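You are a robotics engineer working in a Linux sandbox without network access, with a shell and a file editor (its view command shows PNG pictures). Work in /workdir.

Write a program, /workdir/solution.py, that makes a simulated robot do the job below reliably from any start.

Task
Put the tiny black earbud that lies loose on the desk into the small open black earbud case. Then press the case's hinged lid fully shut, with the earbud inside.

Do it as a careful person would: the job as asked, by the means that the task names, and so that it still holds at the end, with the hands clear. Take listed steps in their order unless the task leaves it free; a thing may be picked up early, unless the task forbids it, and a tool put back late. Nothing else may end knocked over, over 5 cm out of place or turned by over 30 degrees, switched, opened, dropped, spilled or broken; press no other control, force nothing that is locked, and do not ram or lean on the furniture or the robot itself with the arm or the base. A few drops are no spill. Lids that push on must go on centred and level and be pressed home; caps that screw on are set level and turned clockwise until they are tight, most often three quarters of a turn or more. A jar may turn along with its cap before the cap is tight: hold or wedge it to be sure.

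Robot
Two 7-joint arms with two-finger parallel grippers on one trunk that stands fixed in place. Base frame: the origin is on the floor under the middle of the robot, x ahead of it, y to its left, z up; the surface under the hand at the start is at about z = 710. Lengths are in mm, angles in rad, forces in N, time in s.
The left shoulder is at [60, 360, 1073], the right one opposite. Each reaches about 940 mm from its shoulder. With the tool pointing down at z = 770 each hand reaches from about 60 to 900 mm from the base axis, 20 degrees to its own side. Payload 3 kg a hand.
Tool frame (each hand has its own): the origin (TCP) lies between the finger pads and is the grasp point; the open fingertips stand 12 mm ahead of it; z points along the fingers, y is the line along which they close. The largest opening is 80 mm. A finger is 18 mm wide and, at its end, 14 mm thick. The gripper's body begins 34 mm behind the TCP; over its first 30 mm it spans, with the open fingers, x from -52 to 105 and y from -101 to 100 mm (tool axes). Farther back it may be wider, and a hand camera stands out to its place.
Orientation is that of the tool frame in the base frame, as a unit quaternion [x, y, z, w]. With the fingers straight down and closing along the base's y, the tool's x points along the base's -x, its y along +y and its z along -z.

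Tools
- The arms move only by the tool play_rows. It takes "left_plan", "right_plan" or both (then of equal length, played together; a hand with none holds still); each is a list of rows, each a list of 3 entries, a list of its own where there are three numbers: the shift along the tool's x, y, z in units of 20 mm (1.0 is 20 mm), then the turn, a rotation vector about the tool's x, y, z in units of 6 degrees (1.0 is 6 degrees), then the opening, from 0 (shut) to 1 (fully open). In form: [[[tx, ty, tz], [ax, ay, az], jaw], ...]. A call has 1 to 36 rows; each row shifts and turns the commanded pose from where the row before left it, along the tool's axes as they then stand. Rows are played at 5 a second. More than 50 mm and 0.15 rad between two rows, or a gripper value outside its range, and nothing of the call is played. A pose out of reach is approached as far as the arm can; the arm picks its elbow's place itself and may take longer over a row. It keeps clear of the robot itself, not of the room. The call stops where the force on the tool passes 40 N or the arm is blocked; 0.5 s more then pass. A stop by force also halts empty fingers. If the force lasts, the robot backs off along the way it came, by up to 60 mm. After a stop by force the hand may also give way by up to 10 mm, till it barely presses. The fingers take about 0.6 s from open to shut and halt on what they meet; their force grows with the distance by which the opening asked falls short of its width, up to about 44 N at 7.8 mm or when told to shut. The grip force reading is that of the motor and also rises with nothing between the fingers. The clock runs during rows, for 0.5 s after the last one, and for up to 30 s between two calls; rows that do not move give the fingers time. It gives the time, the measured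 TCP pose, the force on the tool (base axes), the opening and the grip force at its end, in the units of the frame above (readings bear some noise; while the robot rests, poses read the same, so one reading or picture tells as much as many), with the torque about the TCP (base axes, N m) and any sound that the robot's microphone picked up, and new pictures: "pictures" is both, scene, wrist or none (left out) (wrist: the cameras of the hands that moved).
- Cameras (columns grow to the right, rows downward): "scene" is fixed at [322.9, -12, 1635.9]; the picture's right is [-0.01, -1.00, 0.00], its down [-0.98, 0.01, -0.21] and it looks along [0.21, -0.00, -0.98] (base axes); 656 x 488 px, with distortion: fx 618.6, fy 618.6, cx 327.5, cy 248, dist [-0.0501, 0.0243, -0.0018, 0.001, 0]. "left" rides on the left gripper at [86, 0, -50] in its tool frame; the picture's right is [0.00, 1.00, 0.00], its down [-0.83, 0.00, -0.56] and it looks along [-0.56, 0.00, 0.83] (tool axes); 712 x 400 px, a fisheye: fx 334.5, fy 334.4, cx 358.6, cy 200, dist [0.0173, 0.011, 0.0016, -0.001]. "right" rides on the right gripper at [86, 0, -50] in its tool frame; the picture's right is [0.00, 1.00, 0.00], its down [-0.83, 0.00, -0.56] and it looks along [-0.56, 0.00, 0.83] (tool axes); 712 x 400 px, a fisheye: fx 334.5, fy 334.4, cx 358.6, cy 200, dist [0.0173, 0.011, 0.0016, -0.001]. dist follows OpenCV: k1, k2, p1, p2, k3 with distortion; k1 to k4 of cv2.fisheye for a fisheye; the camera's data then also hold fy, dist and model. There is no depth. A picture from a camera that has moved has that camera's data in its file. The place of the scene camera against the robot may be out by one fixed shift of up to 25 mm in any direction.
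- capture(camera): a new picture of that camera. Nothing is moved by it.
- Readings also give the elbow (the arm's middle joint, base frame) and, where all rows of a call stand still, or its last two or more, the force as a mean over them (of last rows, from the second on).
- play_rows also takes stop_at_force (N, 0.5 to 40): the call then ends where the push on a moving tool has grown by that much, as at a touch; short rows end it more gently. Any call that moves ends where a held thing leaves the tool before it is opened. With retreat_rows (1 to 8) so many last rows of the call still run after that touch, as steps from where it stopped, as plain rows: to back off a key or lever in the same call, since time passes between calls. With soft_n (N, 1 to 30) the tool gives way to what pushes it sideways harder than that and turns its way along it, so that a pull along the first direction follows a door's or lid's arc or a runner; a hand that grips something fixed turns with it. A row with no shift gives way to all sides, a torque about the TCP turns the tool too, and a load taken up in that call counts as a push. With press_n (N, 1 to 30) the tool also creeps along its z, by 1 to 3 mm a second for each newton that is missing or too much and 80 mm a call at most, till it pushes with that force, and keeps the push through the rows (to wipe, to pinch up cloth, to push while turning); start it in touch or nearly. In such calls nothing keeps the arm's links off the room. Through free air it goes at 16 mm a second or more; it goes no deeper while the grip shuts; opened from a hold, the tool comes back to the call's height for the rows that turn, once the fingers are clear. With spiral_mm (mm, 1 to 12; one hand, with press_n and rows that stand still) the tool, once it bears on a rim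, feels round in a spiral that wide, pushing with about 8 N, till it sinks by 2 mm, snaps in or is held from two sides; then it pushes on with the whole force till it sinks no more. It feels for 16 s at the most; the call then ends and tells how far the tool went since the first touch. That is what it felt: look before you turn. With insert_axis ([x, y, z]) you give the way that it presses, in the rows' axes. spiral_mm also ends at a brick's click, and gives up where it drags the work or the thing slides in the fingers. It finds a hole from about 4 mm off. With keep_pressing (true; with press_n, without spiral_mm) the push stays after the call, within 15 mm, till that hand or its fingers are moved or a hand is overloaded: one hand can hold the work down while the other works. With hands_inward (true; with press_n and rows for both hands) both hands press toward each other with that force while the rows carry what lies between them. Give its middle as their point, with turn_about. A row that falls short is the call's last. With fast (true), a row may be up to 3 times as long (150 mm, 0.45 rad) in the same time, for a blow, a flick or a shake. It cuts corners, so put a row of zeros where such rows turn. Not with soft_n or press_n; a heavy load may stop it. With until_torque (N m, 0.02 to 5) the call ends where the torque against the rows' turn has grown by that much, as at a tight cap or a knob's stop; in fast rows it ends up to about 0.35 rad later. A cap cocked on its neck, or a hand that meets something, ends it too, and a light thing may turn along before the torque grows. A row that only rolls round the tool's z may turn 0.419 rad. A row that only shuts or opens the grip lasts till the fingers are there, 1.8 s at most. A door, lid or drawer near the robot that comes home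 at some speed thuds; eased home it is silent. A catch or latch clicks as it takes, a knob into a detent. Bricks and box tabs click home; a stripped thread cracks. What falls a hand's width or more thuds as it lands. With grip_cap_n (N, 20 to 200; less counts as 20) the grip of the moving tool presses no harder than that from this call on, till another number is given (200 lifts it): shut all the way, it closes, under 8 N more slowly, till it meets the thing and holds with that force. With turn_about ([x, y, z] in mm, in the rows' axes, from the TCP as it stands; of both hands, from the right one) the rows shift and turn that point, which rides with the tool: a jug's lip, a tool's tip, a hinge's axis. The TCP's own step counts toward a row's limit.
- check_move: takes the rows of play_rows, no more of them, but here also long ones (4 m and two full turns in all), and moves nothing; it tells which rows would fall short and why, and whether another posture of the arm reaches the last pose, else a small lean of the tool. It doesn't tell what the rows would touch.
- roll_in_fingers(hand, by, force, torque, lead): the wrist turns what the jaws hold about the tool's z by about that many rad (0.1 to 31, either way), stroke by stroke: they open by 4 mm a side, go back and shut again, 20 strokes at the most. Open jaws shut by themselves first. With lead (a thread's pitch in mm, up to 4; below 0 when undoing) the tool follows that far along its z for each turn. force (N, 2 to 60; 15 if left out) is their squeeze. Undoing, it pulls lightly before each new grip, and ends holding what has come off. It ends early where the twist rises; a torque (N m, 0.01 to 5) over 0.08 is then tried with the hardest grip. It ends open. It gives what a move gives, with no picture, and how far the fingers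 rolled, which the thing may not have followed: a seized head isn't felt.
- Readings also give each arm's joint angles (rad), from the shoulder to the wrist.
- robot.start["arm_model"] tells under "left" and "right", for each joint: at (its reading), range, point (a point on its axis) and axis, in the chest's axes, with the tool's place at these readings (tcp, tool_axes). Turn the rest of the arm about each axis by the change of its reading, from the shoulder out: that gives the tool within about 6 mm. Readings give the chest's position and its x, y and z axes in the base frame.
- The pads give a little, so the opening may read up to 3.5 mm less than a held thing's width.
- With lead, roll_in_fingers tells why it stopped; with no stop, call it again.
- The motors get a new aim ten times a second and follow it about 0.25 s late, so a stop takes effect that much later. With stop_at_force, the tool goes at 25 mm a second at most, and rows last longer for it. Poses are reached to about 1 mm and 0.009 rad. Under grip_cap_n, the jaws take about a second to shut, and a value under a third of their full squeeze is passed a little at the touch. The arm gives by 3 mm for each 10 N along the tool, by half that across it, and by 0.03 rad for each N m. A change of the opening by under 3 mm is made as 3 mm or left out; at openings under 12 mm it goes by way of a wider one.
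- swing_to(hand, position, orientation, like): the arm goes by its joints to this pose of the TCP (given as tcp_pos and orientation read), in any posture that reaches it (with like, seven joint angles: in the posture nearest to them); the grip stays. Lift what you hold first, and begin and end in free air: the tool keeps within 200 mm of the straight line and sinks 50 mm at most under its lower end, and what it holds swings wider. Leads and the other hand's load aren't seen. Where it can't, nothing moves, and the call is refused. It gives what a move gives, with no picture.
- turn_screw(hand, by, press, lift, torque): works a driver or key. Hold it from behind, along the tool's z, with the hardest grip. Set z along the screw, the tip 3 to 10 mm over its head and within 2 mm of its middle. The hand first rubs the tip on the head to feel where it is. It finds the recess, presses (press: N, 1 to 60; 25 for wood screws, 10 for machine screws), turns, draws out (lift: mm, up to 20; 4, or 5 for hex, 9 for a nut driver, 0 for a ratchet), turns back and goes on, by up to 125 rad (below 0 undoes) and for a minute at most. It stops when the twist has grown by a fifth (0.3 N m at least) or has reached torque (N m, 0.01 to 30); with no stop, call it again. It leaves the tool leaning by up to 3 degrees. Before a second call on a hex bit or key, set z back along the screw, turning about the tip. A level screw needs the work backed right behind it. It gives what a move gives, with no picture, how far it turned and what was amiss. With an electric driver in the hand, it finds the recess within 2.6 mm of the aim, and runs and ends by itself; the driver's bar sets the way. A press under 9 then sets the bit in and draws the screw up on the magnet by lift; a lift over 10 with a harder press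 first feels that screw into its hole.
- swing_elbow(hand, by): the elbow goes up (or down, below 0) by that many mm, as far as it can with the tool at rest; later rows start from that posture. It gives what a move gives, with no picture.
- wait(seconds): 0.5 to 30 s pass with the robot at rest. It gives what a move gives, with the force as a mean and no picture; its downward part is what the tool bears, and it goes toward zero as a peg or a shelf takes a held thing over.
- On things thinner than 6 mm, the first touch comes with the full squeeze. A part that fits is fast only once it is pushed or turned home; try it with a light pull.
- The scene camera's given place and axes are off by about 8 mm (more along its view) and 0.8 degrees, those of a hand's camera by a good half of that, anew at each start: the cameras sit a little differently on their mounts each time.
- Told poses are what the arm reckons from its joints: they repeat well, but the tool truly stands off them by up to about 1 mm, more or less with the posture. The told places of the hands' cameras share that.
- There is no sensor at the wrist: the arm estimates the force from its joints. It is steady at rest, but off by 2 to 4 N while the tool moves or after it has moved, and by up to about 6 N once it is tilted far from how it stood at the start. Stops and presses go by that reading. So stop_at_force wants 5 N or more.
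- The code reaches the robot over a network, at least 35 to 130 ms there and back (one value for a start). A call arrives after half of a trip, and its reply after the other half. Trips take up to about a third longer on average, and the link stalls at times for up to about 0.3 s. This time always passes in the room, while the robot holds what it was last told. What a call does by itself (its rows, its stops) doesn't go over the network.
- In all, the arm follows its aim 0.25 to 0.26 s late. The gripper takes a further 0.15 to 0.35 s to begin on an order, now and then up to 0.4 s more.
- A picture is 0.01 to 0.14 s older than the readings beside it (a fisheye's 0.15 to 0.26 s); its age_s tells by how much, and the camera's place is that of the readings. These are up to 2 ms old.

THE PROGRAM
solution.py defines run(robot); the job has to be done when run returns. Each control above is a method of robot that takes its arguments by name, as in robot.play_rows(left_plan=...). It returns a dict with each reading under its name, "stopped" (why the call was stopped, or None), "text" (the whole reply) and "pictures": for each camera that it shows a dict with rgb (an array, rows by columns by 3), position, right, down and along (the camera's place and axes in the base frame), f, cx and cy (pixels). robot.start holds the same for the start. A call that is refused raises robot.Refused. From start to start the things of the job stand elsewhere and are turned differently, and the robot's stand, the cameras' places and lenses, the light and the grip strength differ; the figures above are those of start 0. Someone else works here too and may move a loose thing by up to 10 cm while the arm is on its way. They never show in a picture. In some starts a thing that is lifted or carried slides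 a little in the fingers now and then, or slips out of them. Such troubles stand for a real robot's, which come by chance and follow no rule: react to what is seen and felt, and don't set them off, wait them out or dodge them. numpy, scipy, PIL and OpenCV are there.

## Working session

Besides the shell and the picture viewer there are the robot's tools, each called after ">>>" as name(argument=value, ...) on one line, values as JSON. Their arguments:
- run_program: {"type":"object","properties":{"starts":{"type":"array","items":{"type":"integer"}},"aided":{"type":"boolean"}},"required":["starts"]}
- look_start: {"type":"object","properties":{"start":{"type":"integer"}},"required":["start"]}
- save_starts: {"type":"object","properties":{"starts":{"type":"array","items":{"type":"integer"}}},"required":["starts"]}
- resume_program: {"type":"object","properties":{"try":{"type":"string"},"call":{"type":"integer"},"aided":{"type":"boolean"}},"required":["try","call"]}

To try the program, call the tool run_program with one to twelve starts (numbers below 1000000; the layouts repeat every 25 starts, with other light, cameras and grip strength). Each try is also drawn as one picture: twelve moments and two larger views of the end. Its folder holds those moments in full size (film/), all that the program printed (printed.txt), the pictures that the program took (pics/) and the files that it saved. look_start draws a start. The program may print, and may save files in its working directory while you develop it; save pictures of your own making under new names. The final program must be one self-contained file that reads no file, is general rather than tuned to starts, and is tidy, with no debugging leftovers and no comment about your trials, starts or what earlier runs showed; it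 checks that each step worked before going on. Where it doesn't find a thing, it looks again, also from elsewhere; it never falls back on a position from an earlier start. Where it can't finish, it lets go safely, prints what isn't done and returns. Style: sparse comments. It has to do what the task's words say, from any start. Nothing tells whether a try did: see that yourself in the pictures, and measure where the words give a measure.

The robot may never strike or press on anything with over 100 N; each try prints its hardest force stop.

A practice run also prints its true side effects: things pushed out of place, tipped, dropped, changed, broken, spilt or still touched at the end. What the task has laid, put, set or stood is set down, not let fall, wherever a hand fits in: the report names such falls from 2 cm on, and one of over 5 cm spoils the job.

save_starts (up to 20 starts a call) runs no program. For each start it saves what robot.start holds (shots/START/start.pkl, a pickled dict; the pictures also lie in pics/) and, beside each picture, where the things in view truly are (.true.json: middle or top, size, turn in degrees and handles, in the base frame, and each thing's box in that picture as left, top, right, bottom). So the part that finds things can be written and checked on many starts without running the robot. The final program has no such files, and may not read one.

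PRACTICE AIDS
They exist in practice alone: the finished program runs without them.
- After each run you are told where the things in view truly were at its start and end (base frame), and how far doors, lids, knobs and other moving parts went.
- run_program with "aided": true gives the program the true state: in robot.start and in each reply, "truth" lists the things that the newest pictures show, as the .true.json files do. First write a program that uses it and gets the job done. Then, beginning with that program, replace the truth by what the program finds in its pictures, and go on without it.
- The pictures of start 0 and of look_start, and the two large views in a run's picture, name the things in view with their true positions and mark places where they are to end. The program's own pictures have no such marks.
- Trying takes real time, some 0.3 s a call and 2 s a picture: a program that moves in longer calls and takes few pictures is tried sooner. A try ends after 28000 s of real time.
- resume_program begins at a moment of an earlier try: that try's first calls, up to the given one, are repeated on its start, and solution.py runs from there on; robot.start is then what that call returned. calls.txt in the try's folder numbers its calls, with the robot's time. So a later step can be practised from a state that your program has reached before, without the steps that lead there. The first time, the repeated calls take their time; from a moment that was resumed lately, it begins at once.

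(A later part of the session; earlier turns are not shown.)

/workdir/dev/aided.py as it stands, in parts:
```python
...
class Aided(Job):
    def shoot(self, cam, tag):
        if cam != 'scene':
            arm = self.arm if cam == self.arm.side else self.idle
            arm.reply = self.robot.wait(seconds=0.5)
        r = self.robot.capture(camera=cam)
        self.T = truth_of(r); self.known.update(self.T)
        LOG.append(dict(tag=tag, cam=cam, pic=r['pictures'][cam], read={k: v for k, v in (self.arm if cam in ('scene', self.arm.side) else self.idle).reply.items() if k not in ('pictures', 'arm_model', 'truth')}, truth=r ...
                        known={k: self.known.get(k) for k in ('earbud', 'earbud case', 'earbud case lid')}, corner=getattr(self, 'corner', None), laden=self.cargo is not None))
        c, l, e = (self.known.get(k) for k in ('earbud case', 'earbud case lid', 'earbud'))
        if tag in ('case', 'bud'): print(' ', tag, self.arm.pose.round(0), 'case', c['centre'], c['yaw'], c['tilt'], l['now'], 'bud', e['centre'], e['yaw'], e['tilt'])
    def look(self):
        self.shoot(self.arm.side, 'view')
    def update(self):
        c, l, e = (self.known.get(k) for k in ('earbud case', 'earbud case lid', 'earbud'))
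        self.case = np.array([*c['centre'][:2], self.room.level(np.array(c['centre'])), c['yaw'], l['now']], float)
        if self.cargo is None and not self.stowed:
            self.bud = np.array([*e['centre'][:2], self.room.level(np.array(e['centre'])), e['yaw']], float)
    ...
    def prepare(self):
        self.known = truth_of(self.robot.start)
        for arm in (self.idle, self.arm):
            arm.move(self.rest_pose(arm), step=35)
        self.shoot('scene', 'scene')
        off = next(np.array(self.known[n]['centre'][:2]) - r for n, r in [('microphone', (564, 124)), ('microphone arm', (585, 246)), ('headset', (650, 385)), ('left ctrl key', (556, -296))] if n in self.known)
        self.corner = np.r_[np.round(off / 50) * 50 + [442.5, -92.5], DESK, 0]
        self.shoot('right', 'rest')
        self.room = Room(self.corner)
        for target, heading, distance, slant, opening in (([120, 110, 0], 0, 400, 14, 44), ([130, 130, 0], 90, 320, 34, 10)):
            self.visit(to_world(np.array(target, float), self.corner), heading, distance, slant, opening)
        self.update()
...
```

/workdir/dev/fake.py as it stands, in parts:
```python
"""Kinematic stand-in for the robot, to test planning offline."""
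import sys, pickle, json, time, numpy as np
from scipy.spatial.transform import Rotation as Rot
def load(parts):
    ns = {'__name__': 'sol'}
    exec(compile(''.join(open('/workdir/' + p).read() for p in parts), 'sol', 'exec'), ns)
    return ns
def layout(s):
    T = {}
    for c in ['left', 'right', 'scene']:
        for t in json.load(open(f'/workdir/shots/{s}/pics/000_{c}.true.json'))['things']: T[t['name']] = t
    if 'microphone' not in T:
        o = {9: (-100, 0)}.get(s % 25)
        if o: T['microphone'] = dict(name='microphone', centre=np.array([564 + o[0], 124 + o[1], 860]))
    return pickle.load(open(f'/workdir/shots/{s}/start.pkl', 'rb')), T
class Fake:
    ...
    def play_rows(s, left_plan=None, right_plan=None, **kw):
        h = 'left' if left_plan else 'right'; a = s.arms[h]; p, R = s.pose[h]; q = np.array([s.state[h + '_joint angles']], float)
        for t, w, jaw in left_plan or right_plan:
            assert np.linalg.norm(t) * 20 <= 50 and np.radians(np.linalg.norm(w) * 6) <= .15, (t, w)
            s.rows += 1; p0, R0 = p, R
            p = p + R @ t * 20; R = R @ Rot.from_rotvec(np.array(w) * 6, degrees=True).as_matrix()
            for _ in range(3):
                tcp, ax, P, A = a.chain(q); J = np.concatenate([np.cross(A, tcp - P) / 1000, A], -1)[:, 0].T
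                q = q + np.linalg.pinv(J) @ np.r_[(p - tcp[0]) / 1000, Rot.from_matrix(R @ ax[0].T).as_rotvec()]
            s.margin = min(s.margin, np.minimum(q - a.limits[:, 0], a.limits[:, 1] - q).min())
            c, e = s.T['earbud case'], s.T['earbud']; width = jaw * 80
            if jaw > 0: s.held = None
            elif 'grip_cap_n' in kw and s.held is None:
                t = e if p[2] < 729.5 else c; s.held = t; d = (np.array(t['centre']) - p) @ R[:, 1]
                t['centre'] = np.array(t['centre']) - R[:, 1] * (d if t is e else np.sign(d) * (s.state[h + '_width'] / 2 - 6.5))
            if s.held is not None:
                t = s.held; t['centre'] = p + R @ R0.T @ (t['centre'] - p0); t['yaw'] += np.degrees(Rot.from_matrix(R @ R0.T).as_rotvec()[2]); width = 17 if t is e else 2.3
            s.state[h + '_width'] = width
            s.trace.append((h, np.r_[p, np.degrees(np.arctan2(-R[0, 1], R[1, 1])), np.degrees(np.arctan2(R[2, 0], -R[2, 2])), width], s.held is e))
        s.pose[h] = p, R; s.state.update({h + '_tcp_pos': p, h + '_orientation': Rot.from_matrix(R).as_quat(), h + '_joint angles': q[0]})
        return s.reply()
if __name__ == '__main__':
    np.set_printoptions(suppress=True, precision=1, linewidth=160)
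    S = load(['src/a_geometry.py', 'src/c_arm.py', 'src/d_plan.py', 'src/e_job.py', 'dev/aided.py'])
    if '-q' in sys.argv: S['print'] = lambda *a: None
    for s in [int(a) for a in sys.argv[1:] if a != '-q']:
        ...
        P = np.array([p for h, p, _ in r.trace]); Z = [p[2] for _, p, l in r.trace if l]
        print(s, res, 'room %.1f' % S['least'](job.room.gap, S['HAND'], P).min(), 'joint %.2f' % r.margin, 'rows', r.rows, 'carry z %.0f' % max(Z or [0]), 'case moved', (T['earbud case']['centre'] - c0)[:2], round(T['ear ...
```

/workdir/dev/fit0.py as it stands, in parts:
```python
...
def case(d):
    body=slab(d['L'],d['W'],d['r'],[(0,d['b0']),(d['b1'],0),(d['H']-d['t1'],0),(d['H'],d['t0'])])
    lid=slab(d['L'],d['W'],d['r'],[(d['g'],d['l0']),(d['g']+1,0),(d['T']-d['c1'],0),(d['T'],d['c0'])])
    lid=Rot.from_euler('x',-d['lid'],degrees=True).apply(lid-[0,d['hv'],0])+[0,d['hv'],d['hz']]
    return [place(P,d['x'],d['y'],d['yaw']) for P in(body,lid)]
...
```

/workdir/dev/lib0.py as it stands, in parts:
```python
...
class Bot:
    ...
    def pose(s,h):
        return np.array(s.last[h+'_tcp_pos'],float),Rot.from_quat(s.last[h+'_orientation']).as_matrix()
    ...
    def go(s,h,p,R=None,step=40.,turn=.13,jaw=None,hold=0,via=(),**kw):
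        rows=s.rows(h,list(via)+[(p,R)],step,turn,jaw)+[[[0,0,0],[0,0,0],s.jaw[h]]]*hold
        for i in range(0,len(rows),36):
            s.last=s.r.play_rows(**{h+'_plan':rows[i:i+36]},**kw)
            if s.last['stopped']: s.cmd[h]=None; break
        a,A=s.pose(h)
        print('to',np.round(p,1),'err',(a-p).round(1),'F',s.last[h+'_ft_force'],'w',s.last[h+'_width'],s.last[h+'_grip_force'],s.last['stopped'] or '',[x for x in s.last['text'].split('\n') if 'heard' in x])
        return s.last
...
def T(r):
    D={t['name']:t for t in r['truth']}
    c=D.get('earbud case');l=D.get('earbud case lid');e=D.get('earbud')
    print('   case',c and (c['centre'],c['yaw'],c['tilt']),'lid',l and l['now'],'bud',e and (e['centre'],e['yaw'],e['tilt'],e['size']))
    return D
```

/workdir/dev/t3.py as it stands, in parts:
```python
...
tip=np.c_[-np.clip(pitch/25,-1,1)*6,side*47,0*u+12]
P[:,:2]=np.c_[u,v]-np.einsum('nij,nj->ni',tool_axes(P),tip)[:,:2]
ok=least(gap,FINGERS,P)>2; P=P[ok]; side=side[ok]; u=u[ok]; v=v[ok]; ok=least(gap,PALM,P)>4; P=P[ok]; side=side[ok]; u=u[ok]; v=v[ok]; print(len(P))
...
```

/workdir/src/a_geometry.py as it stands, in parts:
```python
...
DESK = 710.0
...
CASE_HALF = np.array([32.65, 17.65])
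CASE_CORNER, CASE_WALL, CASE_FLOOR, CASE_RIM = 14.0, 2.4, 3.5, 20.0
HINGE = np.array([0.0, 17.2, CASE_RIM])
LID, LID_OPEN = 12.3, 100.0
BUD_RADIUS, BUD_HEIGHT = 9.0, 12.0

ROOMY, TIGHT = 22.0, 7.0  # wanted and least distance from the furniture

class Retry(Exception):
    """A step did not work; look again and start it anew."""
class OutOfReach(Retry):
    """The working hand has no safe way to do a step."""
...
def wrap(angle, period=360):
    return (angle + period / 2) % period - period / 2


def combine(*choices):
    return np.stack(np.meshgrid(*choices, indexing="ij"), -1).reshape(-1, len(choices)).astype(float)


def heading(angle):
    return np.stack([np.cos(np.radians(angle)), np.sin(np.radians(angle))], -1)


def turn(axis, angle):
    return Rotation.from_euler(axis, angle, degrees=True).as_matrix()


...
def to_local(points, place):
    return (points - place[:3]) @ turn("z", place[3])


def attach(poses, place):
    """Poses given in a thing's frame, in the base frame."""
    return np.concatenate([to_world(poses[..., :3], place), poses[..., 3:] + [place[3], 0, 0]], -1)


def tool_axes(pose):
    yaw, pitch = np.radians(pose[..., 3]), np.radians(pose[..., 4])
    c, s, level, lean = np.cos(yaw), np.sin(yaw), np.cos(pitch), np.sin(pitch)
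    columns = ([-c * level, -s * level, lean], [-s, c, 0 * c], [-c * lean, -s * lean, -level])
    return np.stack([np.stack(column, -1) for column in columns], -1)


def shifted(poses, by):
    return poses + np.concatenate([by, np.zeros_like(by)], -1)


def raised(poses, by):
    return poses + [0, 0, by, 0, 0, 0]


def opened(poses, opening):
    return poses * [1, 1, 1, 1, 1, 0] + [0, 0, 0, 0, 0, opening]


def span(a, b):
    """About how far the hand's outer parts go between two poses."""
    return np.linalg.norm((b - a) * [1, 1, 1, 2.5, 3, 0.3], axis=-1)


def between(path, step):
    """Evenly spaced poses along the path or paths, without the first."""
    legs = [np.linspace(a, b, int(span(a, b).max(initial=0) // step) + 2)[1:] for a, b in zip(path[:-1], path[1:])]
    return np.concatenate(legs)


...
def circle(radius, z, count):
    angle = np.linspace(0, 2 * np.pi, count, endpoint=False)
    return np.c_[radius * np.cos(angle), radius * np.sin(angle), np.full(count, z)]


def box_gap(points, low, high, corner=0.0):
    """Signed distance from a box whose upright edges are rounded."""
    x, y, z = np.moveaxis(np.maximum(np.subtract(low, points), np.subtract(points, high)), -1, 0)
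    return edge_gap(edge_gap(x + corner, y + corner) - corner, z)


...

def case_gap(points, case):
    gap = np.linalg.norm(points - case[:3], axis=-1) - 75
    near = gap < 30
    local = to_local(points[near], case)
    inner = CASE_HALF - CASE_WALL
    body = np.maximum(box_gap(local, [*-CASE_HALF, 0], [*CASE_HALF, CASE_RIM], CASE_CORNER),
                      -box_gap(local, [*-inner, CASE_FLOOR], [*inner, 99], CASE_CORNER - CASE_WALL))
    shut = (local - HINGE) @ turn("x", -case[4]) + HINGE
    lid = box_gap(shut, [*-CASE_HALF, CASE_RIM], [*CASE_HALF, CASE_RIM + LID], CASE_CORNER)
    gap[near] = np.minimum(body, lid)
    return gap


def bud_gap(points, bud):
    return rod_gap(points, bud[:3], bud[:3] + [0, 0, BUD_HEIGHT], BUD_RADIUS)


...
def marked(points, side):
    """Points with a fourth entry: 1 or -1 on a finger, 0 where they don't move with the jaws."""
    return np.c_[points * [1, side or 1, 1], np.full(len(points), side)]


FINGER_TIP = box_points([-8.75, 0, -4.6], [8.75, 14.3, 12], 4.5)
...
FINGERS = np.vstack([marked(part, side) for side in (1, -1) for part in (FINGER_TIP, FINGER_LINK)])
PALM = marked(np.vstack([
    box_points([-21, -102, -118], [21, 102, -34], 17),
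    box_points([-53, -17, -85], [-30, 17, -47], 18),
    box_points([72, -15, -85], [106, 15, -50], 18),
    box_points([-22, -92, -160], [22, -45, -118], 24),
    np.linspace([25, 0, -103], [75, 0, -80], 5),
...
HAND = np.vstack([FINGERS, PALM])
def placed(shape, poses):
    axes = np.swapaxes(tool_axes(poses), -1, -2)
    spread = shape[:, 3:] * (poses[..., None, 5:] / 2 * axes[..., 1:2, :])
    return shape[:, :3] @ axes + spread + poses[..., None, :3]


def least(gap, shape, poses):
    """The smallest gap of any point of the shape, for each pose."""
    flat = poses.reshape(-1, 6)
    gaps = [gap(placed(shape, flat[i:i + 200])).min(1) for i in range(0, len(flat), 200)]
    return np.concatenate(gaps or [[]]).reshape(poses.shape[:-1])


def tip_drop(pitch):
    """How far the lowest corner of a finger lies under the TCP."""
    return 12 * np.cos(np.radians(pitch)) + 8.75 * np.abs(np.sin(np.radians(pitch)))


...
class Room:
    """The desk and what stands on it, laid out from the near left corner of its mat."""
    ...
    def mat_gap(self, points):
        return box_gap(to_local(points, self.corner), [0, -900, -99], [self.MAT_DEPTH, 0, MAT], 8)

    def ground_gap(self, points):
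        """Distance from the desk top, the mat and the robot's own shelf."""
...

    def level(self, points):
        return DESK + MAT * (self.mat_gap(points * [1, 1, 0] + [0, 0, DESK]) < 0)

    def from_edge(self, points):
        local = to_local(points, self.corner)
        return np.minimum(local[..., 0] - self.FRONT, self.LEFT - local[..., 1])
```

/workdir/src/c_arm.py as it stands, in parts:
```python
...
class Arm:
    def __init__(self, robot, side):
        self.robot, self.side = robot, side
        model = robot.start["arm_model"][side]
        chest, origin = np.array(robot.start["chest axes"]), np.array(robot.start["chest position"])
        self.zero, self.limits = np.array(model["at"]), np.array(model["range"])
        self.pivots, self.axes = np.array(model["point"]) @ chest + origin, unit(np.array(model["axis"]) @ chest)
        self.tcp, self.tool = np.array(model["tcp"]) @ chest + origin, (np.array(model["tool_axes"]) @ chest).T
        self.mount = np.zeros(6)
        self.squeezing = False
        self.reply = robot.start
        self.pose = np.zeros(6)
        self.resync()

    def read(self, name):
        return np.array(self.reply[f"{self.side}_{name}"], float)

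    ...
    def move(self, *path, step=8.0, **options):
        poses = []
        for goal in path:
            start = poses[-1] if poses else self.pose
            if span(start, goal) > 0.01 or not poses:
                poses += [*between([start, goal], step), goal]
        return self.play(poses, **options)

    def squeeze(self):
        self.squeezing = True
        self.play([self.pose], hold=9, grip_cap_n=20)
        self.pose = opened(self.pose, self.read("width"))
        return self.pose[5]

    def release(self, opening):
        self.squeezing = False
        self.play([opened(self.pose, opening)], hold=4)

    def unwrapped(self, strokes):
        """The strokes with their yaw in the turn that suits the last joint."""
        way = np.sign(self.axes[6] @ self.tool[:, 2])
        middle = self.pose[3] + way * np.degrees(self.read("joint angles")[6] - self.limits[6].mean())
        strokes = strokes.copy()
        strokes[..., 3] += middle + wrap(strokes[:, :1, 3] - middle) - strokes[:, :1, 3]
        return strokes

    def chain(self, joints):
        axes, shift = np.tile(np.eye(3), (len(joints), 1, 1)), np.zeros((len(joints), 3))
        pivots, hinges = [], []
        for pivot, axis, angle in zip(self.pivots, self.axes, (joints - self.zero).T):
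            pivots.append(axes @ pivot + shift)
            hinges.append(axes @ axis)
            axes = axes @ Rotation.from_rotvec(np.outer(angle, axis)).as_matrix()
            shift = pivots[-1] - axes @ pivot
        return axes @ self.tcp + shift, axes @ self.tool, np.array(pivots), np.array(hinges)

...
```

```bash
cd /workdir; cat > src/d_plan.py <<'E'

# ---------------------------------------------------------------- strokes: a few poses that do one thing, with a cost

def pick_strokes(bud):
    """Grips from all sides. Off centre, one finger sweeps the earbud to the other."""
    grips = np.array([(46, 0), (64, 16), (64, -16), (80, 22), (80, -22), (80, 27), (80, -27)])
    hovers = np.array([(0, 30, 0), (25, 25, 4), (-25, 25, 4), (40, 12, 9), (-40, 12, 9)])
    yaw, pitch, grip, hover = combine(range(0, 360, 6), (-50, -40, -30, -25, -18, -10, 0, 10, 20, 28, 35, 41, 46),
                                      range(len(grips)), range(len(hovers))).T
    (opening, aside), (back, up, penalty) = grips[grip.astype(int)].T, hovers[hover.astype(int)].T
    goal = np.c_[bud[:2] + heading(yaw - 90) * aside[:, None], bud[2] + 1.5 + tip_drop(pitch), yaw, pitch, opening]
    cost = penalty + (pitch / 12) ** 2 + (aside / 7) ** 2 + (wrap(yaw - bud[3], 90) / 16) ** 2
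    cost += np.abs(wrap(yaw - bud[3], 180)) / 45
    return np.stack([shifted(goal, np.c_[heading(yaw) * back[:, None], up]), goal], 1), cost


def held_bud(pose, level):
    """The earbud's points in the tool frame, when it is gripped lying on that level."""
    points = np.vstack([circle(BUD_RADIUS - inset, z, 8) for z, inset in ((0, 2), (3, 0.5), (BUD_HEIGHT - 3, 0.5))])
    return marked((points + [0, 0, level - pose[2]]) @ tool_axes(pose), 0)


def insert_strokes(cargo, width):
    """In the case's frame. Only jaws that close along its length fit in; others stop at the rim."""
    yaw, pitch, along, across, fall = combine(range(0, 360, 10), range(-42, 43, 6), (0, -12, 12), (0, -2, 2),
                                              (1, 5, 10, 14, 17.5)).T
    goal = np.c_[np.zeros((len(yaw), 3)), yaw, pitch, np.full(len(yaw), width)]
    points = placed(np.vstack([cargo, marked(FINGER_TIP[[0, -1]] * [1, 0, 0] + [0, 0, 12], 0)]), goal)
    goal[:, :2] = np.c_[along, across] - points[:, :-2, :2].mean(1)
    goal[:, 2] = CASE_FLOOR + fall - points[..., 2].min(1)
    down = tool_axes(goal)[..., 2]
    strokes = np.stack([shifted(goal, down * ((CASE_RIM + 11 - CASE_FLOOR - fall) / down[:, 2])[:, None]), goal], 1)
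    return strokes, (pitch / 10) ** 2 + np.abs(along) / 3 + np.abs(across) + fall * 1.3


def tip_over(spot, height, yaw, pitch, side):
    """Poses with a fingertip's lowest part at that spot; side 0 is both fingers, shut."""
    poses = np.c_[np.zeros((len(yaw), 2)), height + tip_drop(pitch), yaw, pitch, 80 * np.abs(side)]
    tip = np.c_[np.clip(-pitch / 4, -6, 6), 47 * side, np.full(len(yaw), 12)]
    poses[:, :2] = spot - np.einsum("nij,nj->ni", tool_axes(poses), tip)[:, :2]
    return poses


@functools.cache
def shut_strokes():
    """In the case's frame: a fingertip sweeps the lid over from behind and comes down on it."""
    yaw, pitch, side, along, behind = combine(range(0, 360, 15), range(-40, 41, 8), (0, 1, -1), (0, -14, 14), (54, 66)).T
    strokes = np.stack([tip_over(np.c_[along, across], height, yaw, pitch, side) for across, height in (
        (behind, 44), (0 * yaw - 5, 44), (0 * yaw - 5, CASE_RIM + LID))], 1)
    x, _, z = np.einsum("ni,nij->jn", [0, 0, CASE_RIM] - strokes[:, 0, :3], tool_axes(strokes[:, 0]))
    in_view = 86 - x < (50 + z) * np.where(side, 1.3, 1)
    cost = (pitch / 10) ** 2 + (wrap(yaw, 90) / 25) ** 2 + behind / 10 + 6 * np.abs(side) + np.abs(along) / 3
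    return strokes[in_view], cost[in_view]


@functools.cache
def hook_strokes(along):
    """In the case's frame: one finger dips into it, that far from its middle."""
    yaw, pitch, side, offset, across, depth, slant = combine(range(0, 360, 10), range(-48, 49, 6), (1, -1), (0, -4, 4),
                                                             (0, -4, 4), (9, 6), (0, 1)).T
    goal = tip_over(np.c_[along + offset, across], CASE_RIM - depth, yaw, pitch, side)
    down = tool_axes(goal)[..., 2] * np.c_[slant, slant, np.ones(len(slant))]
    strokes = np.stack([shifted(goal, down * ((depth + 7) / down[:, 2])[:, None]), goal], 1)
    return strokes, (pitch / 12) ** 2 + np.abs(offset) / 2 + np.abs(across) / 2 + 9 - depth


def view_strokes(target, yaw, distance, slant):
    """Poses from which the hand's camera has the target in the middle of its picture."""
    swing, tilt, scale = combine(range(-60, 61, 15), range(-25, 16, 5), (0.85, 1, 1.15)).T
    poses = np.c_[np.zeros((len(swing), 3)), yaw + swing, 34 - slant + tilt, np.zeros(len(swing))]
    sight = [86, 0, -50] + np.outer(scale * distance, [-0.56, 0, 0.83])
    poses[:, :3] = target - np.einsum("nij,nj->ni", tool_axes(poses), sight)
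    return poses[:, None], np.abs(swing) + np.abs(tilt) + 100 * np.abs(scale - 1)


def trailed(case, along, pull):
    """Where the case goes while a finger inside draws it along, at 5 mm steps."""
    places = [case]
    steps = int(np.linalg.norm(pull) / 5)
    for _ in range(steps - 1):
        place = places[-1].copy()
        lever = along * heading(place[3])
        place[3] += np.degrees(lever[0] * pull[1] - lever[1] * pull[0]) / steps / (along ** 2 + 25 ** 2)
        place[:2] += lever + pull / steps - along * heading(place[3])
        places.append(place)
    return places


# ---------------------------------------------------------------- planning

class Planner:
    """Chooses strokes and routes for one arm among the furniture, the case and the earbud."""

    MARGINS = np.array([ROOMY, 11.0])
    VIAS = np.vstack([circle(radius, z, count) for radius, count in ((0, 1), (45, 8), (90, 12), (140, 12), (210, 12))
                      for z in (0, 15, 50, 130, 240)])

    def __init__(self, arm, room, case, bud, cargo=None):
        self.arm, self.room, self.case, self.bud, self.cargo = arm, room, case, bud, cargo
        self.shape = HAND if cargo is None else np.vstack([HAND, cargo])

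    def gaps(self, poses):
        """For each pose, its distance from the furniture and from all else."""
        points = placed(self.shape, poses)
        low = points[..., 2] < DESK + 90
        others = np.full(low.shape, 99.0)
        others[low] = np.min([self.room.ground_gap(points[low]), self.case_gap(points[low]), self.bud_gap(points[low])], 0)
        return np.stack([self.room.gap(points).min(-1), others.min(-1)], -1)

    def case_gap(self, points):
        return np.full(points.shape[:-1], 99.0) if self.case is None else case_gap(points, self.case)

    def bud_gap(self, points):
        return np.full(points.shape[:-1], 99.0) if self.bud is None else bud_gap(points, self.bud)

    def rank(self, strokes, cost, rules, tight=TIGHT, count=6):
        """The best few strokes that are safe and within reach, as (cost, stroke).

        Each rule is (gap, shape, margin, poses): the margin to keep at the poses made from the strokes.
        """
        strokes = self.arm.unwrapped(strokes)
        travel = span(self.arm.pose, strokes[:, 0])
        cost = cost + 0.01 * travel + 2 * (travel > 12)
        rules = [(self.room.gap, self.shape[::7], tight, ends), (self.room.ground_gap, PALM, 6, ends), *rules]
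        order = np.argsort(cost)
        order = order[self.arm.within_reach(strokes[order]).all(1)]
        best = []
        for batch in np.array_split(order, len(order) // 400 + 1):
            if not len(batch) or len(best) >= count and best[-1][0] < cost[batch[0]]:
                break
            for gap, shape, margin, make in rules:
                for poses in make(strokes[batch]):
                    pass
                batch = batch[keeps(gap, shape, margin, make(strokes[batch]))]
            if len(batch):
                room = least(self.room.gap, self.shape, along_stroke(strokes[batch], 14)).min(0)
                slack = self.arm.slack(self.room, np.swapaxes(strokes[batch], 0, 1))
                total = cost[batch] + 2 * np.maximum(ROOMY - room, 0) + 30 * np.maximum(0.2 - slack, 0)
                good = (room > tight) & (slack > 0)
                best = sorted(best + list(zip(total[good], batch[good])))[:count]
        return [(total, strokes[number]) for total, number in best]

    def route(self, goal):
        """A free path to the goal by at most two corners, low when laden and high otherwise."""
        ends = np.array([self.arm.pose, goal])
        tightest = self.gaps(ends) - 2

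        @functools.cache
        def free(a, b):
            poses = between(np.array([a, b]), 12)
            for part in (poses[len(poses) // 2:][:1], poses[1::4], poses):
                need = (tightest + 0.08 * span(part[:, None], ends)[..., None]).min(1)
                if len(part) and (self.gaps(part) < np.minimum(need, self.MARGINS)).any():
                    return False
            return True

        def price(a, b):
            z = (a[..., 2] + b[..., 2]) / 2 - DESK
            return span(a, b) * (1 + (np.maximum(100 - z, 0) / 40 if self.cargo is None else np.maximum(z - 50, 0) / 8))

        first, last = (shifted(end, self.VIAS) for end in ends)
        cost = price(ends[0], first)[:, None] + price(first[:, None], last) + price(last, ends[1])
        for vias, table in ((first, cost), (last, cost.T)):
            table[1:] += np.where((self.gaps(vias[1:]) < np.minimum(tightest.min(0) + 4, self.MARGINS)).any(1), np.inf, 40)[:, None]
        effort = 0
        for i, j in zip(*np.unravel_index(np.argsort(cost, axis=None), cost.shape)):
            if np.isinf(cost[i, j]) or effort > 6000:
                break
            path = [tuple(pose) for pose in (ends[0], first[i], last[j], goal)]
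            if free(*path[:2]) and free(*path[2:]):
                effort += 1
                if free(*path[1:3]):
                    effort += 100
                    if self.arm.slack(self.room, np.array(path[1:])[:, None])[0] > 0:
                        return np.array(path[1:])
        return None

    def picks(self, **options):
        def closing(strokes):
            return np.array([strokes[:, -1] * [1, 1, 1, 1, 1, share] for share in (0.7, 0.45, 0.2)])

        strokes, cost = pick_strokes(self.bud)
        spot = strokes[:, -1, :3]
        good = (self.room.level(spot) == self.bud[2]) & (self.room.from_edge(spot) > 8)
        rules = [(gap, shape, margin, make) for make in (along_stroke, closing)
                 for gap, shape, margin in ((self.room.ground_gap, FINGERS, 1.2), (self.case_gap, HAND, 4))]
        return self.rank(strokes[good], cost[good], rules, **options)

    def inserts(self, **options):
        if self.cargo is None:
            cargo, width = held_bud(np.array([0, 0, 13.5, 0, 0, 0]), 0), 17
        else:
            cargo, width = self.cargo, self.arm.pose[5]
        strokes, cost = insert_strokes(cargo, width)
        rules = [(self.case_gap, FINGERS, 2, along_stroke), (self.case_gap, cargo, 0.8, along_stroke),
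                 (self.case_gap, FINGERS, 0.7, lambda s: along_stroke(opened(s, width + RELEASE))),
                 (self.case_gap, PALM, 4, along_stroke)]
        return self.rank(attach(strokes, self.case), cost, rules, **options)

    def shuts(self, **options):
        def idle_finger(strokes):
            return along_stroke(strokes)

        strokes, cost = shut_strokes()
        rules = [(self.case_gap, FINGERS, 4, lambda s: s[None, :, 0]), (self.case_gap, PALM, 4, along_stroke)]
        return self.rank(attach(strokes, self.case), cost, rules, **options)

    def hooks(self, along):
        strokes, cost = hook_strokes(along)
        rules = [(self.case_gap, FINGERS, 2.2, along_stroke), (self.case_gap, PALM, 6, along_stroke),
                 (self.room.ground_gap, FINGERS, 3, ends), (self.bud_gap, HAND, 4, ends)]
        return self.rank(attach(strokes, self.case), cost, rules, count=4)

    def workable(self, tight):
        """Whether what is left to do can be done with the case where it stands."""
        jobs = (self.shuts,) if self.bud is None and self.cargo is None else (self.inserts, self.shuts)
        return all(job(tight=tight, count=1) for job in jobs)

    def pulls(self, worker):
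        """Strokes that draw the case to where the worker's hand can get at it, or at least into the open."""
        found = []
        for along in (-16, 16, 0):
            verdicts = {}
            for cost, (hover, hook) in self.hooks(along):
                for length, direction in combine(range(30, 181, 15), range(0, 360, 15)):
                    pull = length * heading(direction)
                    places = trailed(self.case, along, pull)
                    end = shifted(hook, np.r_[pull, 0])
                    if not self.can_draw(places, hook, end):
                        continue
                    if (length, direction) not in verdicts:
                        other = Planner(worker, self.room, places[-1], self.bud)
                        verdicts[length, direction] = self.room.sky(places[-1]) > 30 and other.workable(17)
                    done = verdicts[length, direction]
                    way_out = shifted(end, hover[:3] - hook[:3])
                    if least(self.room.gap, HAND, way_out) > TIGHT + 3:
                        extra = length / 8 if done else 100 - min(self.room.sky(places[-1]), 50) + length / 20
                        found.append((cost + extra + abs(places[-1][3] - self.case[3]) / 6, np.array([hover, hook, end, way_out]), places[-1]))
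                        if done:
                            break
        found.sort(key=lambda entry: entry[0])
        return [entry for entry in found[:12] if self.arm.slack(self.room, entry[1][:, None])[0] > 0]

    def can_draw(self, places, hook, end):
        track = np.array(places)
        tips = np.concatenate([track[:, :3] + np.c_[heading(track[:, 3]) * reach, 0 * track[:, 2]] for reach in (-16, 16)])
        tips = tips.reshape(2, -1, 3)
        for gap, margin in ((self.room.from_edge, 28), (lambda p: np.abs(self.room.mat_gap(p - [0, 0, 50])), 28), (self.bud_gap, 42), (self.room.gap, 30)):
            gaps = gap(tips).min(0)
            if (gaps < min(margin, gaps[0] - 1)).any():
                return False
        path = between(np.array([hook, end]), 10)
        room = least(self.room.gap, HAND, np.vstack([hook, path]))
        lid = functools.partial(lid_gap, case=places[-1])
        return (room.min() > min(room[0] - 1, ROOMY) and least(lid, HAND, end) > 4
                and least(self.room.ground_gap, HAND, path).min() > 3 and least(self.bud_gap, HAND, path).min() > 4)


def ends(strokes):
    return np.swapaxes(strokes, 0, 1)[::-1]


def along_stroke(strokes, step=7):
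    return np.concatenate([between(ends(strokes)[[0, *range(strokes.shape[1])]], step)])


def keeps(gap, shape, margin, poses):
    """Which of the strokes, given as their poses step by step, keep that margin."""
    clear = np.ones(poses.shape[1], bool)
    for step in poses:
        clear[clear] = least(gap, shape, step[clear]) > margin
    return clear

E
python - <<'E'
s=open('/workdir/src/d_plan.py').read()
s=s.replace("""                for poses in make(strokes[batch]):
                    pass
""","").replace("""        def idle_finger(strokes):
            return along_stroke(strokes)

""","")
open('/workdir/src/d_plan.py','w').write(s)
s=open('/workdir/src/a_geometry.py').read()
a=s.index('def case_gap'); b=s.index('def bud_gap')
s=s[:a]+'''def lid_gap(points, case):
    shut = (to_local(points, case) - HINGE) @ turn("x", -case[4]) + HINGE
    return box_gap(shut, [*-CASE_HALF, CASE_RIM], [*CASE_HALF, CASE_RIM + LID], CASE_CORNER)


def case_gap(points, case):
    gap = np.linalg.norm(points - case[:3], axis=-1) - 75
    near = gap < 30
    local, inner = to_local(points[near], case), CASE_HALF - CASE_WALL
    body = np.maximum(box_gap(local, [*-CASE_HALF, 0], [*CASE_HALF, CASE_RIM], CASE_CORNER),
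                      -box_gap(local, [*-inner, CASE_FLOOR], [*inner, 99], CASE_CORNER - CASE_WALL))
    gap[near] = np.minimum(body, lid_gap(points[near], case))
    return gap


'''+s[b:]
s=s.replace('''ROOMY, TIGHT''','''RELEASE = 5.0  # the jaws open by this much to let go inside the case
ROOMY, TIGHT''')
s=s.replace('''    def level(self''','''    def sky(self, place):
        """How much room there is above a place."""
        return self.gap(place[:3] + np.outer([70, 110, 150, 190], [0, 0, 1])).min()

    def level(self''')
open('/workdir/src/a_geometry.py','w').write(s)
s=open('/workdir/src/c_arm.py').read()
s=s.replace('''    def chain(self''','''    def within_reach(self, poses):
        """A quick test: whether the wrist can lie within an arm's length of the shoulder."""
        along = tool_axes(poses)[..., 2]
        offset = poses[..., :3] - 207 * along - self.pivots[0]
        ahead = (offset * along).sum(-1)
        return np.hypot(np.linalg.norm(offset - ahead[..., None] * along, axis=-1) - 88, ahead) < 716

    def chain(self''')
open('/workdir/src/c_arm.py','w').write(s)
E
cat > src/e_job.py <<'E'

# ---------------------------------------------------------------- the job

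class Job:
    def __init__(self, robot):
        self.robot = robot
        self.arms = [Arm(robot, "right"), Arm(robot, "left")]
        self.arm = self.arms[0]
        self.room = self.case = self.bud = self.cargo = None
        self.stowed = False
        self.way_back = []

    def planner(self, arm=None):
        return Planner(arm or self.arm, self.room, self.case, self.bud, self.cargo)

    def go(self, what, ranked):
        """Travel to the start of the best stroke that has a route."""
        for entry in ranked:
            route = self.planner().route(entry[1][0])
            if route is not None:
                self.way_back = []
                self.arm.move(*route, step=22)
                return entry
        raise OutOfReach(f"no safe way to {what}")

    def park(self):
        poses = np.array([[[*self.arm.home[:3], yaw, 0, 80]] for yaw in range(0, 360, 45)])
        self.go("draw back", self.planner().rank(poses, np.abs(wrap(poses[:, 0, 3])) / 10, []))

    def use(self, arm):
        if arm is not self.arm:
            self.park()
            self.arm = arm
            self.ready()

    def best_arm(self, what, rank):
        costs = [min([entry[0] + 8 * (arm is not self.arm) for entry in rank(self.planner(arm))] or [np.inf]) for arm in self.arms]
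        if np.isinf(min(costs)):
            raise OutOfReach(f"neither hand can {what}")
        return self.arms[int(np.argmin(costs))]

    def visit(self, target, yaw, distance, slant, opening=80):
        strokes, cost = view_strokes(target, yaw, distance, slant)
        rules = [(self.room.ground_gap, HAND, 70, ends)]
        self.go("look", self.planner().rank(opened(strokes, opening), cost, rules, tight=30))
        return self.look()

    def approach(self, what, kind, rank):
        """Hover at the start of a stroke that was planned from a look taken right there."""
        for attempt in range(5):
            before = self.arm.pose
            entry = self.go(what, rank(self.planner()))
            if attempt and span(before, self.arm.pose) < 20:
                self.way_back = [self.arm.pose]
                return entry
            self.check(kind)
        raise Retry(f"the {kind} does not stay put")

    def make_room(self, worker):
        """Draw the case into the open if the worker's hand can't get at it where it stands."""
        for _ in range(4):
            if self.planner(worker).workable(12):
                return
            rank = lambda planner: planner.pulls(worker)
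            self.use(self.best_arm("draw the case out", rank))
            _, (_, hook, end, way_out), case = self.approach("draw the case out", "case", rank)
            self.arm.move(hook, stop_at_force=10)
            self.way_back = []
            self.arm.move(end, way_out)
            self.case = case
            self.check("case")
        raise Retry("the case is still hard to get at")

    def pick(self):
        _, (hover, goal) = self.approach("grip the earbud", "bud", Planner.picks)
        self.arm.move(goal, stop_at_force=10)
        width = self.arm.squeeze()
        if not 9 < width < 22:
            raise Retry("the earbud is not between the fingers")
        self.cargo, self.bud = held_bud(goal, self.bud[2]), None
        self.arm.move(opened(hover, width))

    def insert(self):
        _, (hover, goal) = self.approach("put the earbud in", "case", Planner.inserts)
        self.arm.move(goal, stop_at_force=8)
        width = self.arm.read("width")
        if width < 8:
            raise Retry("the earbud slipped out")
        self.arm.release(width + RELEASE)
        self.cargo, self.stowed = None, True
        self.arm.move(opened(hover, width + RELEASE))
        self.check("case")

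    def shut(self):
        _, (behind, over, down) = self.approach("shut the lid", "case", Planner.shuts)
        self.arm.move(over, step=6)
        self.way_back.insert(0, over)
        heard = self.arm.move(down, raised(down, -2.5), step=3, hold=2)
        print(heard, self.arm.read("ft_force"), (self.arm.read("tcp_pos") - down[:3]).round(1))
        self.arm.move(over, behind)
        self.case[4] = 0
        self.check("case")

    def run(self):
        self.prepare()
        carrier = self.best_arm("grip the earbud", Planner.picks)
        self.make_room(carrier)
        self.use(carrier)
        self.pick()
        self.insert()
        self.use(self.best_arm("shut the lid", Planner.shuts))
        self.shut()
        self.park()

E
python - <<'E'
s=open('/workdir/src/c_arm.py').read()
s=s.replace("""        self.mount = np.zeros(6)
""","""        self.home = np.array([390, 440 if side == "left" else -440, 1080, 0, 0, 80.0])
        self.mount = np.zeros(6)
""")
open('/workdir/src/c_arm.py','w').write(s)
s=open('/workdir/dev/aided.py').read()
s=s.replace("""            arm = self.arm if cam == self.arm.side else self.idle
            arm.reply =""","""            self.arm.reply =""").replace("(self.arm if cam in ('scene', self.arm.side) else self.idle).reply","self.arm.reply")
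s=s.replace("""        for arm in (self.idle, self.arm):
            arm.move(self.rest_pose(arm), step=35)""","""        for arm in self.arms:
            arm.move(arm.home, step=35)""").replace("        self.shoot('right', 'rest')\n","")
s=s.replace("""        self.room = Room(self.corner)
""","""        self.room = Room(self.corner); self.seen = set()
        self.ready()
    def ready(self):
        if self.arm.side in self.seen: return
        self.seen.add(self.arm.side)
""")
open('/workdir/dev/aided.py','w').write(s)
s=open('/workdir/dev/fake.py').read()
a=s.index("            elif 'grip_cap_n'"); b=s.index("            s.state[h + '_width'] = width")
s=s[:a]+"""            elif 'grip_cap_n' in kw and s.held is None:
                s.held = e; e['centre'] = np.array(e['centre']) - R[:, 1] * ((np.array(e['centre']) - p) @ R[:, 1])
            if s.held is not None:
                t = s.held; t['centre'] = p + R @ R0.T @ (t['centre'] - p0); t['yaw'] += np.degrees(Rot.from_matrix(R @ R0.T).as_rotvec()[2]); width = 17
"""+s[b:]
s=s.replace("if __name__","""def teleporting(S):
    old = S['Aided'].check
    def check(self, kind):
        c = self.robot.T['earbud case']; c['centre'] = np.r_[self.case[:2], 720]; c['yaw'] = self.case[3]; self.robot.T['earbud case lid']['now'] = self.case[4]; old(self, kind)
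    S['Aided'].check = check
if __name__""").replace("    if '-q' in","    teleporting(S)\n    if '-q' in").replace("'rows', r.rows,","'rows', r.rows, 'arms', ''.join(k[0] for k, _ in itertools.groupby(h for h, _, _ in r.trace))[2:], 'fall %.0f' % (T['earbud']['centre'][2] - 719.5),").replace("import sys,","import itertools, sys,")
open('/workdir/dev/fake.py','w').write(s)
E
(python dev/fake.py -q $(seq 0 12) > /tmp/o1 2>&1 &  python dev/fake.py -q $(seq 13 24) >/tmp/o2 2>&1; wait); cat /tmp/o1 /tmp/o2
```

```text
0 ok room 22.4 joint 0.20 rows 225 arms r fall 11 carry z 756 case moved [0. 0.] 0 t 7
1 ok room 21.3 joint 0.21 rows 335 arms r fall 18 carry z 887 case moved [-25.  -96.8] -3 t 69
Traceback (most recent call last):
  File "/workdir/dev/fake.py", line 56, in <module>
    try: job.run()
         ~~~~~~~^^
  File "sol", line 747, in run
  File "sol", line 730, in shut
  File "sol", line 687, in approach
  File "sol", line 657, in go
  File "sol", line 309, in move
  File "sol", line 293, in play
  File "/workdir/dev/fake.py", line 27, in play_rows
    assert np.linalg.norm(t) * 20 <= 50 and np.radians(np.linalg.norm(w) * 6) <= .15, (t, w)
           ^^^^^^^^^^^^^^^^^^^^^^^^^^^^^^^^^^^^^^^^^^^^^^^^^^^^^^^^^^^^^^^^^^^^^^^^^
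AssertionError: ([0.06433696678488586, 0.06771914000957194, 0.00498771653893507], [-0.43382619374331105, -0.10694295980914366, 1.361114446991955])
13 ok room 23.0 joint 0.33 rows 230 arms r fall 2 carry z 757 case moved [0. 0.] 0 t 6
14 no safe way to grip the earbud room 22.7 joint 0.22 rows 96 arms r fall -4 carry z 0 case moved [-27.5 -47.6] 0 t 137
15 no safe way to draw back room 21.6 joint 0.19 rows 192 arms r fall 16 carry z 773 case moved [0. 0.] 0 t 17
16 ok room 17.2 joint 0.12 rows 303 arms r fall 2 carry z 757 case moved [-41.1 -74.3] -6 t 52
17 ok room 16.0 joint 0.12 rows 245 arms r fall 17 carry z 808 case moved [0. 0.] 0 t 11
18 the case is still hard to get at room 21.9 joint 0.18 rows 228 arms rl fall -4 carry z 0 case moved [-0.1 -0.2] -1 t 105
19 no safe way to shut the lid room 15.1 joint 0.34 rows 137 arms r fall 16 carry z 773 case moved [0. 0.] 0 t 12
20 neither hand can draw the case out room 21.9 joint 0.37 rows 122 arms r fall -4 carry z 0 case moved [-16.7  35.8] -40 t 72
21 no safe way to draw the case out room 29.7 joint 0.34 rows 62 arms r fall -4 carry z 0 case moved [0. 0.] 0 t 40
22 ok room 23.2 joint 0.22 rows 266 arms r fall 2 carry z 757 case moved [-20.  -34.6] 0 t 52
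23 no safe way to grip the earbud room 94.4 joint 0.36 rows 59 arms r fall -4 carry z 0 case moved [0. 0.] 0 t 15
24 ok room 23.9 joint 0.26 rows 204 arms r fall 2 carry z 757 case moved [0. 0.] 0 t 7
```

```bash
cd /workdir; sed -i 's/\[1, 1, 1, 2.5, 3, 0.3\]/[1, 1, 1, 2.7, 3, 0.3]/' src/a_geometry.py; cat > dev/t4.py <<'E'
from fake import *
np.set_printoptions(suppress=True, precision=1, linewidth=160)
S = load(['src/a_geometry.py', 'src/c_arm.py', 'src/d_plan.py', 'src/e_job.py', 'dev/aided.py']); globals().update({k:v for k,v in S.items() if k[0]!='_' and k!='run'})
teleporting(S)
S['print']=lambda *a:None
old=Job.go; oslack=Arm.slack; SL=[]
def slack(self,room,path):
    r=oslack(self,room,path)
    if path.shape[1]==1: SL.append(r[0])
    return r
Arm.slack=slack
def go(self,what,ranked):
    t=time.time(); P=self.planner(); SL.clear()
    try: e=old(self,what,ranked); print(' ',self.arm.side,what,'%.0f'%e[0],e[1][0],e[1][-1][:3],P.gaps(e[1]).min(0),[i for i,x in enumerate(ranked) if x is e],'%.1fs'%(time.time()-t),len(SL)); return e
    except OutOfReach:
        print(' FAIL',what,'ranked',len(ranked),'from',self.arm.pose,P.gaps(self.arm.pose),self.arm.read('joint angles').round(2),'slacks',len(SL),np.array(SL[:5])*10,'%.1fs'%(time.time()-t))
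        for e in ranked[:2]: print('    ',e[1][0],e[1][-1],P.gaps(e[1]).ravel())
        raise
Job.go=go
for s in map(int,sys.argv[1:]):
    st,T=layout(s); r=Fake(S,st,T); job=Aided(r); print(s)
    try: job.run()
    except Exception as e: print(' !',repr(e),job.case,job.bud)
E
cd dev; (python t4.py 15 19 23 > /tmp/o1 2>&1 &  python t4.py 21 18 >/tmp/o2 2>&1; wait); cat /tmp/o1 /tmp/o2 | grep -v look
```

```text
15
  right grip the earbud 32 [475.4 -96.4 751.1 162.  -25.   80. ] [451.7 -88.7 726.1] [23.1  1.5] [0] 0.1s 1
  right grip the earbud 27 [475.4 -96.4 751.1 162.  -25.   80. ] [451.7 -88.7 726.1] [23.1  1.5] [0] 0.1s 1
  right put the earbud in 23 [365.3 -80.5 758.4  82.   -6.   17. ] [365.5 -79.1 744.9] [28.1  2.9] [0] 0.4s 6
  right put the earbud in 19 [365.3 -80.5 758.4  82.   -6.   17. ] [365.5 -79.1 744.9] [28.1  2.9] [0] 0.1s 1
  right shut the lid 10 [ 376.5 -135.8  767.1   12.    -8.     0. ] [364.3 -78.  755.4] [21.9  4.3] [0] 0.1s 1
  right shut the lid 6 [ 376.5 -135.8  767.1   12.    -8.     0. ] [364.3 -78.  755.4] [21.9  4.3] [0] 0.1s 1
 FAIL draw back ranked 0 from [ 376.5 -135.8  767.1   12.    -8.     0. ] [48.6 25. ] [ 1.   0.4 -0.1  2.7  1.1 -0.1 -0.4] slacks 0 [] 0.0s
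 ! OutOfReach('no safe way to draw back') [ 365.  -83.  710. -168.    0.] None
19
  right grip the earbud 13 [346.3  88.4 750.6  48.  -18.   46. ] [363.  107.  725.6] [22.9  1.5] [0] 0.1s 1
  right grip the earbud 9 [346.3  88.4 750.6  48.  -18.   46. ] [363.  107.  725.6] [22.9  1.5] [0] 0.1s 1
  right put the earbud in 42 [449.3 131.6 758.    9.    0.   17. ] [449.3 131.6 744.5] [14.9  2.5] [3] 1.8s 1
  right put the earbud in 33 [451.3 131.6 758.    9.    0.   17. ] [451.3 131.6 744.5] [16.8  2.5] [0] 0.1s 1
 FAIL shut the lid ranked 6 from [451.3 131.6 758.    9.    0.   22. ] [17.  10.4] [ 1.   0.7 -0.1  1.9  0.1  0.5  0.7] slacks 0 [] 2.3s
     [369.3  89.8 767.1 149.   -8.   80. ] [428.3  88.8 755.4 149.   -8.   80. ] [23.4  8.2 25.6 13.9 24.2 11.9]
     [357.3  90.  767.1 149.   -8.   80. ] [428.3  88.8 755.4 149.   -8.   80. ] [18.1 18.8 25.6 13.9 24.2 11.9]
 ! OutOfReach('no safe way to shut the lid') [448. 143. 710.  89. 100.] None
23
 FAIL grip the earbud ranked 6 from [572.5 -55.7 925.6  90.    0.   10. ] [94.4 99. ] [ 0.2  0.3  0.4  2.  -0.2  0.8 -0.9] slacks 34 [-10. -10. -10. -10. -10.] 8.5s
     [603.1  84.2 751.3 168.  -30.   64. ] [578.7  89.3 726.3 168.  -30.   64. ] [11.3 24.6  7.2  1.5]
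     [611.7 106.4 751.3 150.  -30.   64. ] [590.  118.9 726.3 150.  -30.   64. ] [10.5 24.6  8.2  1.5]
 ! OutOfReach('no safe way to grip the earbud') [503.  17. 710. -82. 100.] [ 582.  105.  710. -162.]
21
 FAIL draw the case out ranked 1 from [372.5 -55.7 925.6  90.    0.   10. ] [94.4 99. ] [ 0.4 -0.1  0.4  2.6  0.1  0.6 -0.8] slacks 0 [] 0.9s
     [443.1  86.7 751.1 115.  -18.   80. ] [417.1  71.7 751.1 115.  -18.   80. ] [11.7  7.  11.9  3.1 13.5  0.4 12.7 10.1]
 ! OutOfReach('no safe way to draw the case out') [487. 107. 710. -45. 100.] [363. -70. 710. 152.]
18
  right draw back 8 [ 390. -440. 1080.    0.    0.   80.] [ 390. -440. 1080.] [333.2  99. ] [0] 0.1s 1
  left draw the case out 77 [432.3 134.4 750.6 -55.  -12.   80. ] [447.3 160.4 750.6] [22.3  0.4] [0] 0.2s 1
  left draw the case out 70 [432.3 134.4 750.6 -55.  -12.   80. ] [447.3 160.4 750.6] [22.3  0.4] [0] 0.1s 1
  left draw the case out 71 [447.9 158.5 750.6 -50.7 -12.   80. ] [432.9 132.5 750.6] [21.9 -6.1] [0] 0.1s 1
  left draw the case out 71 [447.9 158.5 750.6 -50.7 -12.   80. ] [432.9 132.5 750.6] [21.9 -6.1] [0] 0.1s 1
  left draw the case out 72 [432.1 134.7 750.6 -55.3 -12.   80. ] [447.1 160.6 750.6] [22.   0.4] [0] 0.1s 1
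  left draw the case out 70 [432.1 134.7 750.6 -55.3 -12.   80. ] [447.1 160.6 750.6] [22.   0.4] [0] 0.1s 1
  left draw the case out 71 [447.7 158.7 750.6 -51.  -12.   80. ] [432.7 132.7 750.6] [22.2 -6.1] [0] 0.1s 1
  left draw the case out 71 [447.7 158.7 750.6 -51.  -12.   80. ] [432.7 132.7 750.6] [22.2 -6.1] [0] 0.1s 1
 ! Retry('the case is still hard to get at') [484.9 154.8 710.  154.3 100. ] [646.  55. 710. -61.]
```

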